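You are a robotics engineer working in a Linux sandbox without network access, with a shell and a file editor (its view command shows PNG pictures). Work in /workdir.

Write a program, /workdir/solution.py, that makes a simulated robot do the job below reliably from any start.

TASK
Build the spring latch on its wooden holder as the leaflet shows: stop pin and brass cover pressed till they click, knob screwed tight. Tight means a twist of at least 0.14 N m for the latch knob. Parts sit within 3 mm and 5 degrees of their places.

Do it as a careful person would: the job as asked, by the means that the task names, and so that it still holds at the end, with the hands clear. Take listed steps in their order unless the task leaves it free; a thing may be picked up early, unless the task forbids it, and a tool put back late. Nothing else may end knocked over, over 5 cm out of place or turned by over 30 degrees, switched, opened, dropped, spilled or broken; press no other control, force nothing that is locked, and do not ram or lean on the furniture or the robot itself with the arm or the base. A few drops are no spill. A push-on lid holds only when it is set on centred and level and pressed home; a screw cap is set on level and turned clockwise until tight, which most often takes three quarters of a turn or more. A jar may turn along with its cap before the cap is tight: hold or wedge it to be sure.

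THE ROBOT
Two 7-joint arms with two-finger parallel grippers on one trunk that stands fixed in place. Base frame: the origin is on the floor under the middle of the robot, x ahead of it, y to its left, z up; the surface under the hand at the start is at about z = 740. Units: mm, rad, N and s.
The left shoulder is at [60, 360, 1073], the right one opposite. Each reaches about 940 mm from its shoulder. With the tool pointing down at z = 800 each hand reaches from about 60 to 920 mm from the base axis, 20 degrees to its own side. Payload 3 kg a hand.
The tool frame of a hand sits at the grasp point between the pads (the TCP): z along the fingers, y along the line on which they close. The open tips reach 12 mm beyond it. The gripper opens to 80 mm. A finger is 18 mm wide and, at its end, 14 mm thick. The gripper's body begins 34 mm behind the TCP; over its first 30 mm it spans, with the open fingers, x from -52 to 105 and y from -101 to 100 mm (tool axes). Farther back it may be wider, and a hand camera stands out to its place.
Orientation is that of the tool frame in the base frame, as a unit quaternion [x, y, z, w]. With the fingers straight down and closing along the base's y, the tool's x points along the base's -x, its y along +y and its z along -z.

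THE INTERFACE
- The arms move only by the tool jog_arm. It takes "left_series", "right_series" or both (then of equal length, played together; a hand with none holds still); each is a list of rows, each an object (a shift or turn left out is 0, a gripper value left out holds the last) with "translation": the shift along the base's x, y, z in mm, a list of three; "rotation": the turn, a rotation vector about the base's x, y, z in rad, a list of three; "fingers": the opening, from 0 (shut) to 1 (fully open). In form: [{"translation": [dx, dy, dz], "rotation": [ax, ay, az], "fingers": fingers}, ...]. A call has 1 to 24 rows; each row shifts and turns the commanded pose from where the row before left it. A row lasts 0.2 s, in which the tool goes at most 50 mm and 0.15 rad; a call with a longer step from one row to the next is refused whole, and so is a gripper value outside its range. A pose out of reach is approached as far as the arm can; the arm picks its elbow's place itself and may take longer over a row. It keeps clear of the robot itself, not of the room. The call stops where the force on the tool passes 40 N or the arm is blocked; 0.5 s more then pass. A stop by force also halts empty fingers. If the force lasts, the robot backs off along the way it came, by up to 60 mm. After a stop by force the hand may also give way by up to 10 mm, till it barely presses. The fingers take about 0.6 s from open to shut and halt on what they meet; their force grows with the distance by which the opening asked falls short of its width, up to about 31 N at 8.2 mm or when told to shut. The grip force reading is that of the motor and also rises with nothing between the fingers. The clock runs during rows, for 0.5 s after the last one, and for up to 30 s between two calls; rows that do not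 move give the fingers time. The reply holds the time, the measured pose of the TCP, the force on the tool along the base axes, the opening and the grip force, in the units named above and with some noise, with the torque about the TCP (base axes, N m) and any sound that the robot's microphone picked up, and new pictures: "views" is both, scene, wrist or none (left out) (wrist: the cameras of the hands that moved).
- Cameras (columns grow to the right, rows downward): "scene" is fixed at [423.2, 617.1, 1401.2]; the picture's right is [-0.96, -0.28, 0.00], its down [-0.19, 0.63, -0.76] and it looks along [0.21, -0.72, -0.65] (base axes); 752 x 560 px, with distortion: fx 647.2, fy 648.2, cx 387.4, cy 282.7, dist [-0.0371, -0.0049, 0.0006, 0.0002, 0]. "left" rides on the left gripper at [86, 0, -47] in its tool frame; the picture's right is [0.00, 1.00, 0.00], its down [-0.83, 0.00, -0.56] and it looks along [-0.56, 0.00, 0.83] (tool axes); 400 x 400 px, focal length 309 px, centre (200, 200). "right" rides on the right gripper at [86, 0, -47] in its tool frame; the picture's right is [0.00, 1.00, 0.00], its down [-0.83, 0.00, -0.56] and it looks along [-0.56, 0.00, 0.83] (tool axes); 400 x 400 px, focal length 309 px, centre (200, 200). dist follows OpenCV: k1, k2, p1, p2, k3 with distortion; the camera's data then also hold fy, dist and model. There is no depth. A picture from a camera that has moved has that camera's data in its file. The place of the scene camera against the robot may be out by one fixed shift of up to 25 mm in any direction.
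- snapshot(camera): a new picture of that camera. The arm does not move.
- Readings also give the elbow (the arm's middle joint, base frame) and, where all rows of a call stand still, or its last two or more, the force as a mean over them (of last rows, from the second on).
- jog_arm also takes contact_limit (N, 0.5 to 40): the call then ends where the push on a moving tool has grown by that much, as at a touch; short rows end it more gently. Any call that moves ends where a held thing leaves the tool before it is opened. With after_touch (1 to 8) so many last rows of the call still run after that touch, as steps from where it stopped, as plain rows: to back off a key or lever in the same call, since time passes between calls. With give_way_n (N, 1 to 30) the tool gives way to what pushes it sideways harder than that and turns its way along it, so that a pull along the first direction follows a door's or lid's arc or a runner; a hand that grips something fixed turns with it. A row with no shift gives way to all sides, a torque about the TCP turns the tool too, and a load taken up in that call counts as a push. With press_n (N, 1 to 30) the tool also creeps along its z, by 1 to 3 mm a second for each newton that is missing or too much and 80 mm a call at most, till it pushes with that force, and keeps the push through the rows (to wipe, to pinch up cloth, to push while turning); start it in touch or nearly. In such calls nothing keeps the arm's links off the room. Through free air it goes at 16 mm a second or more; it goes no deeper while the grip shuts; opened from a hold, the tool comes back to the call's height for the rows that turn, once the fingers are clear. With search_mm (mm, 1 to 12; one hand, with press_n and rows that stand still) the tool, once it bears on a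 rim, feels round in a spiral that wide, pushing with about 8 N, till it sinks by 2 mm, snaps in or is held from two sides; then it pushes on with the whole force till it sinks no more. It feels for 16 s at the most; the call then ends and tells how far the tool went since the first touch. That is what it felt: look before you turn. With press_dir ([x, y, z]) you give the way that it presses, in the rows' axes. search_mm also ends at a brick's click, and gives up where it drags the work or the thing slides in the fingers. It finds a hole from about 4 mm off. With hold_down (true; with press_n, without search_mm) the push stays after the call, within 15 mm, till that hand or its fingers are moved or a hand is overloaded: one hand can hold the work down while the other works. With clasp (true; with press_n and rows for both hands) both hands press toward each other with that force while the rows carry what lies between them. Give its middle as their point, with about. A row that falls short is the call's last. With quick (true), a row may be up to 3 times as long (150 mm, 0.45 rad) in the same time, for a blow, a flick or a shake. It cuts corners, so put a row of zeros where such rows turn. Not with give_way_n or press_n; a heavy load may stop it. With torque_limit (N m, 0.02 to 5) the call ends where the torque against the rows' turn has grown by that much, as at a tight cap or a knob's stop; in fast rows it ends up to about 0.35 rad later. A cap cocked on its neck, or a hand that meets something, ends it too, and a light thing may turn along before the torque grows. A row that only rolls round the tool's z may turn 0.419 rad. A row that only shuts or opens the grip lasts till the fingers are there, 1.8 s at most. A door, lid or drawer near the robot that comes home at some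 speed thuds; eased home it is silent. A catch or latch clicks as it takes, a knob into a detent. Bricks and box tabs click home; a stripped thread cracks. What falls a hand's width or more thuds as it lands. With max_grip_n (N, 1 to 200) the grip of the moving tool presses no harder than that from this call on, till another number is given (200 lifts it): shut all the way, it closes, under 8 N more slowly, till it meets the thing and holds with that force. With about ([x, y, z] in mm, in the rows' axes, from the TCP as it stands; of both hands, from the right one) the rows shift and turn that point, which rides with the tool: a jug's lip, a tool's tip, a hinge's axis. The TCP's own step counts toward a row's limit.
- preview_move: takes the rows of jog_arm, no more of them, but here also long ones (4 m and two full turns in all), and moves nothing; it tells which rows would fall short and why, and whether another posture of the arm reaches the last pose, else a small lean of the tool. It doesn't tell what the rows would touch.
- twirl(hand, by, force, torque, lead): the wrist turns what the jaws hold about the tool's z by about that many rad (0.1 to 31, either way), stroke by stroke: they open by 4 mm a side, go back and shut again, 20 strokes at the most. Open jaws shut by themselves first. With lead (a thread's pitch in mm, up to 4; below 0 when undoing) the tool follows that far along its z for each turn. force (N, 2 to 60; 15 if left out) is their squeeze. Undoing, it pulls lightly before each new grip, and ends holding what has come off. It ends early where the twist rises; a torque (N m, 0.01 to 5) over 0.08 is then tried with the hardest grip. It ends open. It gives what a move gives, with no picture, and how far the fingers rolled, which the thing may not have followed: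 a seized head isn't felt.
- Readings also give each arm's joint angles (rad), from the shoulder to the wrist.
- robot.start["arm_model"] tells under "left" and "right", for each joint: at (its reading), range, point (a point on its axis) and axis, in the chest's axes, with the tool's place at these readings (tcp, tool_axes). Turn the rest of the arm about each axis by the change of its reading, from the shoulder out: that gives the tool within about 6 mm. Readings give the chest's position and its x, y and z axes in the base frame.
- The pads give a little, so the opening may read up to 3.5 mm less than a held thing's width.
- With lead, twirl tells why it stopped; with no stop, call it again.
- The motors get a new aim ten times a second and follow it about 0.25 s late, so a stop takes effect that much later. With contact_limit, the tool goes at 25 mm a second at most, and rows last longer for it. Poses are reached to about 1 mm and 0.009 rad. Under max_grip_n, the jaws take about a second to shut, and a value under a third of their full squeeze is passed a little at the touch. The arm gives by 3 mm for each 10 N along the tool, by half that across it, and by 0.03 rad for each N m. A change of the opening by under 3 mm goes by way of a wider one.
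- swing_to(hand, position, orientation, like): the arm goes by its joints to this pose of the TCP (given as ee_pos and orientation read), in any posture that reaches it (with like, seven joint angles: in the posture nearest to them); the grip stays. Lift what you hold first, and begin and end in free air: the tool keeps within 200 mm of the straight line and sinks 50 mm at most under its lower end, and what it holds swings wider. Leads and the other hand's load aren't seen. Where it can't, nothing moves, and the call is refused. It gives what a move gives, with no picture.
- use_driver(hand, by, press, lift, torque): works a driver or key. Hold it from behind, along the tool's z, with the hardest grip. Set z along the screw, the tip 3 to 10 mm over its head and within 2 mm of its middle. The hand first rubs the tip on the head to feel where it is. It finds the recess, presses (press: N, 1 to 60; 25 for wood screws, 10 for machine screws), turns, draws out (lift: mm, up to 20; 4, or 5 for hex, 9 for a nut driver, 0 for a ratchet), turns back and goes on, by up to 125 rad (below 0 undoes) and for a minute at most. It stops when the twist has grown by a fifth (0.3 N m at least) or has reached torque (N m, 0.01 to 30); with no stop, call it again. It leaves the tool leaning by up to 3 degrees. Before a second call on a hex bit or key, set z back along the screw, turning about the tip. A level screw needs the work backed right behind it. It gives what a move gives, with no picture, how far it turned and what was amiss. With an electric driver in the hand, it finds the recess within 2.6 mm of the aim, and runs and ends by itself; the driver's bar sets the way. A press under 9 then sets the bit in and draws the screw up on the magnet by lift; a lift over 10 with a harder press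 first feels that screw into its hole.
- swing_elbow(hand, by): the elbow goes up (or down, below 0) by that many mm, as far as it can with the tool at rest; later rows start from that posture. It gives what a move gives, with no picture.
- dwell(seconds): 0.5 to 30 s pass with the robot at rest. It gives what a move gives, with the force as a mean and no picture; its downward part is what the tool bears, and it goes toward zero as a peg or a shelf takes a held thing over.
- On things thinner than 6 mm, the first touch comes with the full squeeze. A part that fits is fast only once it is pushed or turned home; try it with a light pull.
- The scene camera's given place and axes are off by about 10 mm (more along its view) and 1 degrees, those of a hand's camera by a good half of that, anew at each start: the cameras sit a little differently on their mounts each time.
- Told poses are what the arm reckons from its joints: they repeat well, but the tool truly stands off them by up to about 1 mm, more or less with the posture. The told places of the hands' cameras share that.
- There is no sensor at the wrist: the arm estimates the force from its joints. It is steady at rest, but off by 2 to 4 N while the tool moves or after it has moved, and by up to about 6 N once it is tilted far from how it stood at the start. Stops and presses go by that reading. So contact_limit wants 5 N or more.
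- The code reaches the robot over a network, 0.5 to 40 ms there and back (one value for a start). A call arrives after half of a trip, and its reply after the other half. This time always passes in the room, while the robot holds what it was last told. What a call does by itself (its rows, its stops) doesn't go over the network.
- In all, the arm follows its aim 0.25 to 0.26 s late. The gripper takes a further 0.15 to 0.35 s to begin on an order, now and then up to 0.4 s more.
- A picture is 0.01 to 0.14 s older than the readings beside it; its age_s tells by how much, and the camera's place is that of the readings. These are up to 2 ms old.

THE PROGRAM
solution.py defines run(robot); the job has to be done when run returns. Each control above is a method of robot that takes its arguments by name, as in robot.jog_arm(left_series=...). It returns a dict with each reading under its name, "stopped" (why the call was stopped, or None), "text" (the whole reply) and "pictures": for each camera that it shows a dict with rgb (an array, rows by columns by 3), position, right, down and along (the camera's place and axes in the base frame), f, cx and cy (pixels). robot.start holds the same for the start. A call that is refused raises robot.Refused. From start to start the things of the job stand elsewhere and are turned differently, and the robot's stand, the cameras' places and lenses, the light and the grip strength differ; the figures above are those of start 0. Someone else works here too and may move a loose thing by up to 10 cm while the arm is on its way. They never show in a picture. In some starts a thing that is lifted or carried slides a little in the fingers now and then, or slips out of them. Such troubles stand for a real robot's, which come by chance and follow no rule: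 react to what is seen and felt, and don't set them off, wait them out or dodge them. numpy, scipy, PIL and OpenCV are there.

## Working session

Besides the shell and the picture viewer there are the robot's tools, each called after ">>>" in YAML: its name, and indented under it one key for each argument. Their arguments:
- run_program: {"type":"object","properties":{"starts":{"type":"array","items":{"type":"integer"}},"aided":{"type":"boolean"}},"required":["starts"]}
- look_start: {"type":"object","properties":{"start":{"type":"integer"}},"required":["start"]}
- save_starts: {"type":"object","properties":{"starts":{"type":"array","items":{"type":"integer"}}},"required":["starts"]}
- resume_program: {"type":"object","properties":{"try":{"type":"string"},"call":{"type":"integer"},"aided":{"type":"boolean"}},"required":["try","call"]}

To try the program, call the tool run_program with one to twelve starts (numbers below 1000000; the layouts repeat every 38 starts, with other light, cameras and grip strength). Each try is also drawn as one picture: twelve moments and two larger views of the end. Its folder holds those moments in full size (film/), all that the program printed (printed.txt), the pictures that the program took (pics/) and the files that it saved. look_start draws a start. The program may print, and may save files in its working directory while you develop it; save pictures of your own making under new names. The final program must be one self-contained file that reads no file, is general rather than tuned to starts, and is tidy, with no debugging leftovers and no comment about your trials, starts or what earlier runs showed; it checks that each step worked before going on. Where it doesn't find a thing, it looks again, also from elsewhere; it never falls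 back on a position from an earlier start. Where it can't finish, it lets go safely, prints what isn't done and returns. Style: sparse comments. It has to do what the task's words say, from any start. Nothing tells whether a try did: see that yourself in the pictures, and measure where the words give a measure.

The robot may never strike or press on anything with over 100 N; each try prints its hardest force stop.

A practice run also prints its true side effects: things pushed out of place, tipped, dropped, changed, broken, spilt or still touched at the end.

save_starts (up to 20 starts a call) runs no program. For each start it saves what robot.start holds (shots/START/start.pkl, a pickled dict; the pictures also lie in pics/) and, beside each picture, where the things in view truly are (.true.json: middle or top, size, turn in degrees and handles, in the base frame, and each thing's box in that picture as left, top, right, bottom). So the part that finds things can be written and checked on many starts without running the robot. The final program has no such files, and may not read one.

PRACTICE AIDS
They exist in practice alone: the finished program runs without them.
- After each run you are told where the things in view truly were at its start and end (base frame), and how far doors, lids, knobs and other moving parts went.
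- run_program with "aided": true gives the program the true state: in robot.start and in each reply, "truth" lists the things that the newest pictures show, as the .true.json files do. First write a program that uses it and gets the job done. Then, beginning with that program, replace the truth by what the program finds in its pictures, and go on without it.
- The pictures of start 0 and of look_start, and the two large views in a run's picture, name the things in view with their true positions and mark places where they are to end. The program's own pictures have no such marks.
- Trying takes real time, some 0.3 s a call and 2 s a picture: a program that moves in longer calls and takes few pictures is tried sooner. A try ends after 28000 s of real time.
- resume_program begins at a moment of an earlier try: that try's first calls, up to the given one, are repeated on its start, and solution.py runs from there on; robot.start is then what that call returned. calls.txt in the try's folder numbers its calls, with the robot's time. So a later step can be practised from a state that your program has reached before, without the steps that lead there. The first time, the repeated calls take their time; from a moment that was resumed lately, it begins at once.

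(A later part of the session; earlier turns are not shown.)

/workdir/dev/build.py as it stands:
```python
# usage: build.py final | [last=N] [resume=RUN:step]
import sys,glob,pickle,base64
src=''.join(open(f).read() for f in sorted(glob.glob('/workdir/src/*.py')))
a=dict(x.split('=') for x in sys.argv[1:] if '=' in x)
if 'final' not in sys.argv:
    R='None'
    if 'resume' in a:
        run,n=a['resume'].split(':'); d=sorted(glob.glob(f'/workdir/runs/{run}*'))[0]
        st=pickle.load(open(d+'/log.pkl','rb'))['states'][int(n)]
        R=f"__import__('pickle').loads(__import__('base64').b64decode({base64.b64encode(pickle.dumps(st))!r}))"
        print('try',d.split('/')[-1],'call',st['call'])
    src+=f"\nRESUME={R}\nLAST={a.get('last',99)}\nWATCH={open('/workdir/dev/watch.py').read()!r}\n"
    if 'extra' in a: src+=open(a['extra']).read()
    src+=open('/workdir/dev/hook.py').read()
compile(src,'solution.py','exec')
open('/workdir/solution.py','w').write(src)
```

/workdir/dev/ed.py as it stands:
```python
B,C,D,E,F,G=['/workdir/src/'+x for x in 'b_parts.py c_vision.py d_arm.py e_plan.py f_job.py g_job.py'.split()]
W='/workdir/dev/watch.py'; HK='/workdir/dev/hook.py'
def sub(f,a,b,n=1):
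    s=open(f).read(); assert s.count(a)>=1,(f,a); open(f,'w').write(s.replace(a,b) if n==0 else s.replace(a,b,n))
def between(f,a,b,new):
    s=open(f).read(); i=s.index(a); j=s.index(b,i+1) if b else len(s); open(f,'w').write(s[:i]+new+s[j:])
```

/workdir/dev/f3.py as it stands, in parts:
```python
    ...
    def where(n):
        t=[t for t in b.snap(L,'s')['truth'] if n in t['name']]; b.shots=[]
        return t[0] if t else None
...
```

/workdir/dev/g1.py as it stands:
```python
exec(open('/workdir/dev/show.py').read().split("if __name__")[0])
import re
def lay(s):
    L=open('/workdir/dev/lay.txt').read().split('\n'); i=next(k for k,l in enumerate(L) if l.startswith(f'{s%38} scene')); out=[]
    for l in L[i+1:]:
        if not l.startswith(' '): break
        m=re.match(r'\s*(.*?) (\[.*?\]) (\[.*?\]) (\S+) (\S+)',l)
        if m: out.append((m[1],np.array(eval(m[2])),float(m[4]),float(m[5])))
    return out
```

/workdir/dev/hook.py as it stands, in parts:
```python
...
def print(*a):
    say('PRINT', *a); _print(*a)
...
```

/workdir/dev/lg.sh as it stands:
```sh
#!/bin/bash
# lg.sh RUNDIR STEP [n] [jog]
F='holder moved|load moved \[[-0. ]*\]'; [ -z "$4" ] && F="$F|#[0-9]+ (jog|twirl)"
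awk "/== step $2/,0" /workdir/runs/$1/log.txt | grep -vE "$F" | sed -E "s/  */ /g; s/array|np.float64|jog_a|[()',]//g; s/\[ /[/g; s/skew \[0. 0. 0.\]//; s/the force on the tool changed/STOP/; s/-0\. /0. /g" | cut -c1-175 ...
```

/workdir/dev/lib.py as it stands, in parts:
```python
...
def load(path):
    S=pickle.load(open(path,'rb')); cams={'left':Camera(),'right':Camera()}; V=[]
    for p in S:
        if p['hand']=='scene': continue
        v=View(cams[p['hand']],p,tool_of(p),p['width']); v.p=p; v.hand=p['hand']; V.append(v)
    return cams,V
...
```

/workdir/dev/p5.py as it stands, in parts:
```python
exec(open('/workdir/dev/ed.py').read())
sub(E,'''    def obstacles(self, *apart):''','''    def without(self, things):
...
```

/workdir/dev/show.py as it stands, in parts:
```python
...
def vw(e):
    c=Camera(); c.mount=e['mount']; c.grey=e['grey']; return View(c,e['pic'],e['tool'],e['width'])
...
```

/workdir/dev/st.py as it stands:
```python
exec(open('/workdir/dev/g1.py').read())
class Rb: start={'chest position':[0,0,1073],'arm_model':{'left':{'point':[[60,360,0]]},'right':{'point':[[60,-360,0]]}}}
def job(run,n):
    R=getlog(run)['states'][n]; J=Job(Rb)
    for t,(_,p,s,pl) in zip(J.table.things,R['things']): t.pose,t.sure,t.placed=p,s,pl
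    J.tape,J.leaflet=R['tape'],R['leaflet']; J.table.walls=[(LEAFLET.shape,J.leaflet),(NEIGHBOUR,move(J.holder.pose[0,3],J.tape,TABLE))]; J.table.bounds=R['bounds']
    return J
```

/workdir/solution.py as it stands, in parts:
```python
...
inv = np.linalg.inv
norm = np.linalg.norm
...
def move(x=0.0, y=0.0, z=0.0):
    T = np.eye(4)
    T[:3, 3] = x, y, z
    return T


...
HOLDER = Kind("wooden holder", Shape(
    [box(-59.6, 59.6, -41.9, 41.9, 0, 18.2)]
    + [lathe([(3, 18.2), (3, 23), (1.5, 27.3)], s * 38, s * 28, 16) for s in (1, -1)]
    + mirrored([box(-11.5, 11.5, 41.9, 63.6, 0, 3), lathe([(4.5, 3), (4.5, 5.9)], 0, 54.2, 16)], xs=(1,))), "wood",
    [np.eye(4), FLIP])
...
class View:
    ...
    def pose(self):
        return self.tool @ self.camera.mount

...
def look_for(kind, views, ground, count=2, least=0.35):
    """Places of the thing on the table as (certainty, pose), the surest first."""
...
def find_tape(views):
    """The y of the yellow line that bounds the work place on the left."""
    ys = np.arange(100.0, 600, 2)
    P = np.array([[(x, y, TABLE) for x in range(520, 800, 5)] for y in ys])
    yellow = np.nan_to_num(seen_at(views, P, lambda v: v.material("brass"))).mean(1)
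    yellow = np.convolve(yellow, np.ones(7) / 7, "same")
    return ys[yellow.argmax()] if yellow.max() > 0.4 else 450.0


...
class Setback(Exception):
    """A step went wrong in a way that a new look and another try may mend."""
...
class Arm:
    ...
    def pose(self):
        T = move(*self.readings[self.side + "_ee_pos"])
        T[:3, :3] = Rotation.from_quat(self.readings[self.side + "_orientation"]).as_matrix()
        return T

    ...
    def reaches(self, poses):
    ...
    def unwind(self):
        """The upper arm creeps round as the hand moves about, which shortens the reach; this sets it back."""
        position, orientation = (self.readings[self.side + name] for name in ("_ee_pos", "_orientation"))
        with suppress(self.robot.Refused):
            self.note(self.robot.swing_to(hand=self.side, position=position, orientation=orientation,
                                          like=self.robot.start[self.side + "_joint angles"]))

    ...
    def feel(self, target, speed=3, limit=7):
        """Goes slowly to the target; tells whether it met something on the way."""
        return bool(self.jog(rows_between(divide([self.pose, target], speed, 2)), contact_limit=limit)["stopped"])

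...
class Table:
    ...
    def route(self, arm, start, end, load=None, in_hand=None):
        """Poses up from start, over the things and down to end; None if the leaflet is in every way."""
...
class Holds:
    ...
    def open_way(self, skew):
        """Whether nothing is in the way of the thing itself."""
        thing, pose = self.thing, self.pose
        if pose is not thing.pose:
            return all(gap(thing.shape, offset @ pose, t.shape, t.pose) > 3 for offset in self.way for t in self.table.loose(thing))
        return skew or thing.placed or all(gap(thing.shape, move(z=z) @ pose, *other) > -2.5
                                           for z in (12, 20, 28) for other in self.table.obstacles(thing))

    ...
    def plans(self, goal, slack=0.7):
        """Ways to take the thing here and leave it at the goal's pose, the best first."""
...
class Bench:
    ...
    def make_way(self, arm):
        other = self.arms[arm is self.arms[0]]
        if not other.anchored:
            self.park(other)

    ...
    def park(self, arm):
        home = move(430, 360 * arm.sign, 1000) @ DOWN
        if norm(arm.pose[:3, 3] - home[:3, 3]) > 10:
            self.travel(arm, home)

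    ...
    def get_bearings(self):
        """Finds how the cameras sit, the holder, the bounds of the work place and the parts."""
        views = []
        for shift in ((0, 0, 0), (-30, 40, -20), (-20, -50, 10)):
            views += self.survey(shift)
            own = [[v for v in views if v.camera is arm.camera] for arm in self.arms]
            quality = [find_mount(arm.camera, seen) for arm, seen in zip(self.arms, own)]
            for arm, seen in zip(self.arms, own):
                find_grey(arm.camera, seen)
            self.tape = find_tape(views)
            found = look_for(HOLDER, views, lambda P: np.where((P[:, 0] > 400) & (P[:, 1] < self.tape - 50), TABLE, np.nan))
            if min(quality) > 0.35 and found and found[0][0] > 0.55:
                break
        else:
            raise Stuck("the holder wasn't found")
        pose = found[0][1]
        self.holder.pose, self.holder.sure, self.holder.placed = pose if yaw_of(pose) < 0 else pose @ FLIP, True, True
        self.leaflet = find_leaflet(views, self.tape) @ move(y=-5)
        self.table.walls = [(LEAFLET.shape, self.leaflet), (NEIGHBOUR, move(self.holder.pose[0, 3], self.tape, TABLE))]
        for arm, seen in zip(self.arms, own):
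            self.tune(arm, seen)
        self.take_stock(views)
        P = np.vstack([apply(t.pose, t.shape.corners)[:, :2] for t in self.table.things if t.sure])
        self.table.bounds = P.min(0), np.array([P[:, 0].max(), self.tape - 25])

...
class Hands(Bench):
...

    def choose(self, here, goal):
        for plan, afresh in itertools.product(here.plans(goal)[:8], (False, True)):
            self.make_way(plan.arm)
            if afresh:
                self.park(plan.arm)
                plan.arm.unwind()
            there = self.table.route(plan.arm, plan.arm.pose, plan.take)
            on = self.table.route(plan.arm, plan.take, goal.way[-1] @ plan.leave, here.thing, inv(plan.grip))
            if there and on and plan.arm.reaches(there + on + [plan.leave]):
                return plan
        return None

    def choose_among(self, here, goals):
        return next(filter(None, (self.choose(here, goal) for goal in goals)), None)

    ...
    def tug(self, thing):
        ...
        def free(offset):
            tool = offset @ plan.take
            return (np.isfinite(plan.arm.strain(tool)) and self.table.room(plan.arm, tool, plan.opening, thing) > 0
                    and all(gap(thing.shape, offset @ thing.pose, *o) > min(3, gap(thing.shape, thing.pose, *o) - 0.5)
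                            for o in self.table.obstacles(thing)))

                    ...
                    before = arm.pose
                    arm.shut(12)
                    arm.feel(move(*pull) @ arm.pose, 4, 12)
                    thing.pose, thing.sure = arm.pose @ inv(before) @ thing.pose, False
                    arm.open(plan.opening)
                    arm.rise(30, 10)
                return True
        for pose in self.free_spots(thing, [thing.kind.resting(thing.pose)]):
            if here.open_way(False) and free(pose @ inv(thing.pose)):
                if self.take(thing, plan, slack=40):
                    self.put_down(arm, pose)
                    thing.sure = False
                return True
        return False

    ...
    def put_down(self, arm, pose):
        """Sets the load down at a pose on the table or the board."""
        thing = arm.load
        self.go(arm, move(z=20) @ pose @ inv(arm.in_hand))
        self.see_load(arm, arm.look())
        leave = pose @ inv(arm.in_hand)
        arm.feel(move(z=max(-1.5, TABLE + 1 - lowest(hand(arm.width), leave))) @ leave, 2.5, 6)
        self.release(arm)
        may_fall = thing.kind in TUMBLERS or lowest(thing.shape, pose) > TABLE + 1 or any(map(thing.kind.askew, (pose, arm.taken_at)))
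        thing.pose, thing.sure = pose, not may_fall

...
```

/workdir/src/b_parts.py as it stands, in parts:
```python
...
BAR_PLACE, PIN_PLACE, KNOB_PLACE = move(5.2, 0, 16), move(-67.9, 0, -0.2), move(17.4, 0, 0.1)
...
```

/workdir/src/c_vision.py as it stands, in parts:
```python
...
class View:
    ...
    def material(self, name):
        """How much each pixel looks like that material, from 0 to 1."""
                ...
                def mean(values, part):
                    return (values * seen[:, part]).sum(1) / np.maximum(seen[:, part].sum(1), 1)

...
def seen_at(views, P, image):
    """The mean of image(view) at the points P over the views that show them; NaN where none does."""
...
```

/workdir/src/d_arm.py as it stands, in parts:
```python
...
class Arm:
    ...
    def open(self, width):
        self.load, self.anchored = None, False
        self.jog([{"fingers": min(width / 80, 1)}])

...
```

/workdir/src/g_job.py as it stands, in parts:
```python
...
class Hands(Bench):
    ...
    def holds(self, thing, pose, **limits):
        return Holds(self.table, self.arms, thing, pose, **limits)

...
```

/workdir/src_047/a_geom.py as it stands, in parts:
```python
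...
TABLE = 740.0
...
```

```bash
cd /workdir; dev/lg.sh 051_start101 6 135 j | grep -v "None$" | cut -c1-200 | uniq | awk 'NR<16 || (NR>24 && NR<42)'; grep -c unwind runs/051_start101/log.txt; grep -l "leant" runs/*/log.txt
```

```text
== step 6 at call 271 clock 439.3 [0.6 1.4 0.3] [0.4 -0.5 -0.4]
 inspect stop pin True [708.1 -172.2 790.5] tilt 105 v3 tip 15 res [0.93 708 -172 790 0.92 708 -172 791]
 shift stop pin False [708.1 -172.2 790.5]
 plan stop pin [708.1 -172.2 790.5] tilt 105 8.5 right lean [0.  0.1] [0.  0.1] yaw 96 96 open 25.5 skew [0. 0. -15.] at [8.4 0.  15.4] to [707.  -179.5 797.3]
 #288  r {contac: 7} [57.4 1.9 54.8] F [0.2 -1.3 -0.5] w 25.8 
 #289  r {max_gr: 60} [57.3 1.9 55. ] F [1.4 0. -0.1] w 12.6 
 take stop pin True moved [0. -0.1 -0.1 -0.1] rates [0.95 0.9]
 v7 load moved [-0.1 1.3 0. 0. 0. 0.1] rate 0.58
 #300  r {contac: 6} [-75.7 -113.5 188.8] F [-2.1 -3.6 1.7] w 12.4 {the right forearm leant on something up to 16 N: } the arm was blocked; the comm
 #301  r {} [-75.7 -113.5 188.8] F [-1.6 -3.1 2. ] w 18.4 {heard: thud} 
 NOTE tug stop pin True [-142.5 165.4 -41.7]
 stock stop pin:[525 -114 747]
 inspect stop pin True [524.7 -114.1 746.9] tilt 90 v11 tip 0 res [0.97 525 -114 747 0.9 525 -114 747]
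 shift stop pin False [524.7 -114.1 746.9]
 inspect knob True [546.4 -127.5 751.2] tilt 66 v14 tip 0 res [0.73 546 -127 751 0.68 546 -127 751]
 shift knob True [571.2 -340.8 772.1]
 preview: left hand would fall short: row 9 10 11 12 13 14 row 9: the arm would meet the other arm; short by 48.0 mm and 0.471 rad; another posture of the arm reaches the last
 #346 swing l {positi: [430.0 360.3 999.4] orient: [0.001 1.0 -0.001 -0.003] like: [0.215 0.058 0.106 2.002 -0.007 1.082 0.325]} [-483. -273.3 258.3] F [0.5 -0.9 -0.3] w 19.1 
 NOTE unwind left [-0.2 -0.5 0.2 2.7 0.1 0.9 -0.1] [-0.5 -0.5 0.5 2.7 0.3 0.9 -0.2] [430.1 360.2 999.7]
 preview: left hand would fall short: row 9 10 11 12 13 14 row 9: the arm would meet the other arm; short by 47.0 mm and 0.454 rad; another posture of the arm reaches the last
 preview: left hand would fall short: row 9 10 11 12 13 14 row 9: the arm would meet the other arm; short by 46.0 mm and 0.419 rad; another posture of the arm reaches the last
 #349 swing l {positi: [430.1 360.2 999.7] orient: [0.001 1.0 -0.001 -0.003] like: [0.215 0.058 0.106 2.002 -0.007 1.082 0.325]} [-482.9 -273.5 258.3] F [1. -1.3 0.1] w 19.1 
 NOTE unwind left [-0.5 -0.5 0.5 2.7 0.3 0.9 -0.2] [-0.5 -0.5 0.5 2.7 0.3 0.9 -0.2] [429.9 360.1 999.7]
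 preview: left hand would fall short: row 9 10 11 12 13 14 row 9: the arm would meet the other arm; short by 47.0 mm and 0.419 rad; another posture of the arm reaches the last
 preview: left hand would fall short: row 9 10 11 12 13 row 9: the arm would meet the other arm; short by 64.0 mm and 0.646 rad; another posture of the arm reaches the last po
 #352 swing l {positi: [429.9 360.1 999.7] orient: [0.001 1.0 0.0 -0.003] like: [0.215 0.058 0.106 2.002 -0.007 1.082 0.325]} [-482.9 -273.4 258.5] F [0.6 -1.7 -0.2] w 19.1 
 NOTE unwind left [-0.5 -0.5 0.5 2.7 0.3 0.9 -0.2] [-0.4 -0.5 0.5 2.7 0.3 0.9 -0.2] [430. 360.1 999.9]
 preview: left hand would fall short: row 9 10 11 12 13 row 9: the arm would meet the other arm; short by 64.0 mm and 0.646 rad; another posture of the arm reaches the last po
 preview: left hand would fall short: row 6 8 9 10 11 12 13 14 row 6: the arm would meet the other arm; short by 26.0 mm and 0.122 rad; another posture of the arm reaches the 
 #355 swing l {positi: [430.0 360.1 999.9] orient: [0.0 1.0 -0.001 -0.003] like: [0.215 0.058 0.106 2.002 -0.007 1.082 0.325]} [-483.2 -273.5 258.4] F [0.3 -1.6 -0.3] w 19.1 
 NOTE unwind left [-0.4 -0.5 0.5 2.7 0.3 0.9 -0.2] [-0.4 -0.5 0.4 2.7 0.3 0.9 -0.2] [429.9 360.4 999.8]
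 preview: left hand would fall short: row 6 8 9 10 11 12 13 14 row 6: the arm would meet the other arm; short by 28.0 mm and 0.122 rad; another posture of the arm reaches the 
18
runs/051_start101/log.txt
```

```bash
cd /workdir; cat src/a_geom.py; python - <<'E'
exec(open('dev/show.py').read().split("if __name__")[0])
out=[]
for d in sorted(glob.glob('runs/04[379]_start*')):
    L=pickle.load(open(d+'/log.pkl','rb'))['log']; V=[vw(e) for e in L[:8]]
    for v,e in zip(V,L): v.camera.mount=L[9]['mount'] if e['side']==L[9]['side'] else next(x for x in L[9:] if x['side']==e['side'])['mount']; v.camera.grey=next(x for x in L[9:] if x['side']==e['side'])['grey']
    ys=np.arange(100.0,600,2); P=np.array([[(x,y,TABLE) for x in range(520,800,5)] for y in ys])
    y=np.convolve(np.nan_to_num(seen_at(V,P,lambda v:v.material('brass'))).mean(1),np.ones(7)/7,'same'); out.append((int(ys[y.argmax()]),round(float(y.max()),2)))
print(out)
E
```

```text
import copy
import itertools
from collections import namedtuple
from contextlib import suppress
from functools import cached_property, lru_cache

import cv2
import numpy as np
from scipy.spatial.transform import Rotation

TABLE = 740.0
MIDDLE = (560, 0)
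inv = np.linalg.inv
norm = np.linalg.norm


# ---------------------------------------------------------------- geometry

def move(x=0.0, y=0.0, z=0.0):
    T = np.eye(4)
    T[:3, 3] = x, y, z
    return T


def turn(x=0.0, y=0.0, z=0.0):
    """Turn by a rotation vector given in degrees."""
    T = np.eye(4)
    T[:3, :3] = cv2.Rodrigues(np.radians([x, y, z]))[0]
    return T


def nudge(d):
    return move(*d[:3]) @ turn(*d[3:6])


def about(point, T):
    return move(*point) @ T @ move(*-np.asarray(point, float))


def apply(T, P):
    return np.asarray(P, float) @ T[:3, :3].T + T[:3, 3]


def rotvec(T):
    return np.degrees(Rotation.from_matrix(T[:3, :3]).as_rotvec())


def yaw_of(T):
    return np.degrees(np.arctan2(T[1, 0], T[0, 0]))


def wrap(angle):
    return (angle + 180) % 360 - 180


def unit(v):
    return v / (norm(v, axis=-1, keepdims=True) + 1e-12)


def lowest(shape, T):
    return (shape.corners @ T[..., 2, :3, None])[..., 0].min(-1) + T[..., 2, 3]


def mirrored(solids, xs=(1, -1), ys=(1, -1)):
    return [np.array(s) * (x, y, 1) for s in solids for x in xs for y in ys]


def box(x0, x1, y0, y1, z0, z1):
    return np.array([[(x0, y0, z), (x1, y0, z), (x1, y1, z), (x0, y1, z)] for z in (z0, z1)], float)


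def level(x0, x1, y0, y1, z):
    return box(x0, x1, y0, y1, z, z)[0]


def square(x, y, z, mid=0.0):
    """A rectangle across the x axis, with half sides y and z, centred at height mid."""
    return np.array([(x, -y, mid - z), (x, y, mid - z), (x, y, mid + z), (x, -y, mid + z)], float)


def circle(r, z, x=0.0, y=0.0, n=24):
    a = np.arange(n) * 2 * np.pi / n
    return np.c_[x + r * np.cos(a), y + r * np.sin(a), np.full(n, float(z))]


def lathe(profile, x=0.0, y=0.0, n=24):
    return np.array([circle(r, z, x, y, n) for r, z in profile])


class Shape:
    """Convex solids, each a stack of rings, and marks: (ring, outward normal) drawn on a face."""

    def __init__(self, solids, marks=(), step=2.0, creases=True):
        self.solids = [np.array(s, float) for s in solids]
        edges, planes, self.first = [], [], []
        for rings in self.solids:
            mid = rings.mean((0, 1))
            ahead = np.roll(rings, -1, 1)
            side = unit(np.cross(ahead[1:] - rings[:-1], rings[1:] - ahead[:-1]))
            side *= np.sign((side * (rings[1:] + ahead[:-1] - 2 * mid)).sum(-1, keepdims=True))
            caps = [unit(np.cross(r - r.mean(0), a - r.mean(0)).sum(0)) for r, a in zip(rings[[0, -1]], ahead[[0, -1]])]
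            caps = [c * np.sign(c @ (r[0] - mid)) for c, r in zip(caps, rings[[0, -1]])]
            n = rings.shape[1]
            faces = np.concatenate([np.tile(caps[0], (1, n, 1)), side, np.tile(caps[1], (1, n, 1))])
            edges.append(np.stack([rings, ahead, faces[:-1], faces[1:]], 2).reshape(-1, 4, 3))
            edges.append(np.stack([rings[:-1], rings[1:], side, np.roll(side, 1, 1)], 2).reshape(-1, 4, 3))
            normals = np.vstack([side.reshape(-1, 3), caps])
            self.first.append(len(planes))
            planes.extend(np.c_[normals, -(rings.reshape(-1, 3) @ normals.T).max(0)])
        self.planes = np.array(planes)
        edges = np.concatenate(edges)
        sharp = ((edges[:, 2] * edges[:, 3]).sum(1) < 0.9) & creases
        for ring, normal in marks:
            ring = np.array(ring, float)
            normal = np.tile(normal, (len(ring), 1))
            edges = np.concatenate([edges, np.stack([ring, np.roll(ring, -1, 0), normal, normal], 1)])
        is_mark = np.arange(len(edges)) >= len(sharp)
        sharp = np.r_[sharp, np.ones(len(edges) - len(sharp), bool)]
        length = norm(edges[:, 1] - edges[:, 0], axis=1)
        count = np.maximum(1, np.round(length / step)).astype(int)
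        index = np.repeat(np.arange(len(edges)), count)
        part = np.concatenate([(np.arange(c) + 0.5) / c for c in count])
        a, b, self.n1, self.n2 = edges[index].transpose(1, 0, 2)
        self.points, self.tangents = a + (b - a) * part[:, None], unit(b - a)
        self.sharp, self.is_mark, self.length = sharp[index], is_mark[index], (length / count)[index]
        self.corners = np.vstack([s.reshape(-1, 3) for s in self.solids])
        self.probes = np.vstack([self.points, [s.mean((0, 1)) for s in self.solids]])
        self.centre = (self.corners.min(0) + self.corners.max(0)) / 2
        self.radius = norm(self.corners - self.centre, axis=1).max()

    def hides(self, P, eye, grow=-0.05):
        """Which of the points P are hidden from eye by this shape (all in its own frame)."""
        at = P @ self.planes[:, :3].T + self.planes[:, 3] - grow
        rate = (eye - P) @ self.planes[:, :3].T
        t = -at / np.where(np.abs(rate) < 1e-9, 1e-9, rate)
        enter = np.maximum.reduceat(np.where(rate <= -1e-9, t, 0), self.first, 1)
        leave = np.minimum.reduceat(np.where(rate > -1e-9, t, 1), self.first, 1)
        return (np.maximum(enter, 0) < np.minimum(leave, 1)).any(1)

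    def distance(self, P):
        """A lower bound of the distance from the points P to the shape; below 0 inside."""
        return np.maximum.reduceat(P @ self.planes[:, :3].T + self.planes[:, 3], self.first, 1).min(1)

    def seen(self, eye):
        """The edge points that show from eye, and which of them lie on an outline."""
        ray = unit(eye - self.points)
        f1, f2 = (ray * self.n1).sum(1), (ray * self.n2).sum(1)
        outline = (f1 > 0) != (f2 > 0)
        index = np.flatnonzero(outline | (self.sharp & (np.minimum(f1, f2) > 0.1)))
        lifted = self.points[index] + 0.15 * unit(self.n1[index] + self.n2[index])
        index = index[~self.hides(lifted, eye)]
        return index, outline[index]

    @lru_cache(maxsize=None)
    def template(self, azimuth, elevation):
        """Points on edges, their tangents, points inside and points just outside, seen from that direction."""
        ray = apply(turn(z=azimuth) @ turn(y=-elevation), (1, 0, 0))
        eye = self.centre + 300 * ray
        index, outline = self.seen(eye)
        out = self.n1[index] + self.n2[index]
        out = unit(out - np.outer(out @ ray, ray))
        weight = self.length[index] * norm(np.cross(self.tangents[index], ray), axis=1) * np.where(outline, 1, 0.5)

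        def spread(points, weights, n):
            total = np.cumsum(weights + 1e-9)
            return points[np.searchsorted(total, (np.arange(n) + 0.5) / n * total[-1])]

        def covered(points):
            return self.hides(2 * points - eye, eye)

        points = self.points[index]
        inside = points + (self.centre - points) * (np.arange(len(index)) % 4 / 5)[:, None] - 2 * out
        outside = points + 4.5 * out
        chosen = spread(index, weight, 60)
        return np.vstack([self.points[chosen], self.points[chosen] + self.tangents[chosen],
                          spread(inside, weight * covered(inside), 30),
                          spread(outside, weight * ~covered(outside), 30)]).astype(np.float32)
[(324, 0.83), (276, 0.72), (326, 0.8), (224, 0.84), (176, 0.81), (226, 0.82), (226, 0.83), (274, 0.77), (324, 0.76), (274, 0.86), (326, 0.8), (176, 0.81), (324, 0.86), (374, 0.71), (274, 0.84), (324, 0.84), (324, 0.75), (324, 0.63), (226, 0.7), (224, 0.85), (174, 0.66), (226, 0.79), (324, 0.86), (374, 0.84), (324, 0.85), (324, 0.64)]
```

```bash
cd /workdir; python - <<'E'
exec(open('dev/ed.py').read())
between(G,'    def choose(self','    def choose_among','''    def gets_there(self, plan, thing, *onward):
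        """Whether the arm gets to the thing and, with it, to the further poses."""
        there = self.table.route(plan.arm, plan.arm.pose, plan.take)
        on = self.table.route(plan.arm, plan.take, onward[0], thing, inv(plan.grip @ plan.skew))
        return there and on and plan.arm.reaches([*there, *on, *onward[1:]])

    def choose(self, here, goal):
        for plan, afresh in itertools.product(here.plans(goal)[:8], (False, True)):
            self.make_way(plan.arm)
            if afresh:
                self.park(plan.arm)
                plan.arm.unwind()
            if self.gets_there(plan, here.thing, goal.way[-1] @ plan.leave, plan.leave):
                return plan
        return None

''')
sub(G,'''            if here.open_way(False) and free(pose @ inv(thing.pose)):
''','''            offset = pose @ inv(thing.pose)
            if here.open_way(False) and free(offset) and self.gets_there(plan, thing, offset @ plan.take):
''')
sub(G,'''        leave = pose @ inv(arm.in_hand)
        arm.feel(move(z=max(-1.5''','''        leave = pose @ inv(arm.in_hand)
        if norm(leave[:3, 3] - arm.pose[:3, 3]) > 50:
            raise Setback(f"the {arm.side} arm fell short")
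        arm.feel(move(z=max(-1.5''')
sub(C,'''    return ys[yellow.argmax()] if yellow.max() > 0.4 else 450.0''','''    return ys[yellow.argmax()] if yellow.max() > 0.3 else None''')
sub(C,'''bounds the work place on the left."""''','''bounds the work place on the left, or None."""''')
sub(F,'''            found = look_for(HOLDER, views, lambda P: np.where((P[:, 0] > 400) & (P[:, 1] < self.tape - 50), TABLE, np.nan))
''','''            found = self.tape and look_for(
                HOLDER, views, lambda P: np.where((P[:, 0] > 400) & (P[:, 1] < self.tape - 50), TABLE, np.nan))
''')
E
grep -n "choose\|gets_there" dev/watch.py | head; python dev/build.py; python -m pyflakes solution.py 2>&1 | head -3
```

```text
4:watch(Job, 'choose', _pl)
python3.13: No module named pyflakes
```

```bash
cd /workdir; python - <<'E'
exec(open('/workdir/dev/st.py').read())
J=job('049_start105',6)
for a,y in zip(J.arms,(360,-360)):
    J.readings[a.side+'_ee_pos']=[430,y,1000]; J.readings[a.side+'_orientation']=[0,1,0,0]; J.readings[a.side+'_width']=80
Rb.preview_move=staticmethod(lambda **k:{'text':'ok'}); Rb.Refused=KeyError
pin=J.kit[7]; p=J.choose(J.holds(pin,pin.pose),J.holds(pin,J.kit[3].pose@PIN_PLACE)); print(p.cost,p.arm.side)
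E
```

```text
2.31905543228453 left
```

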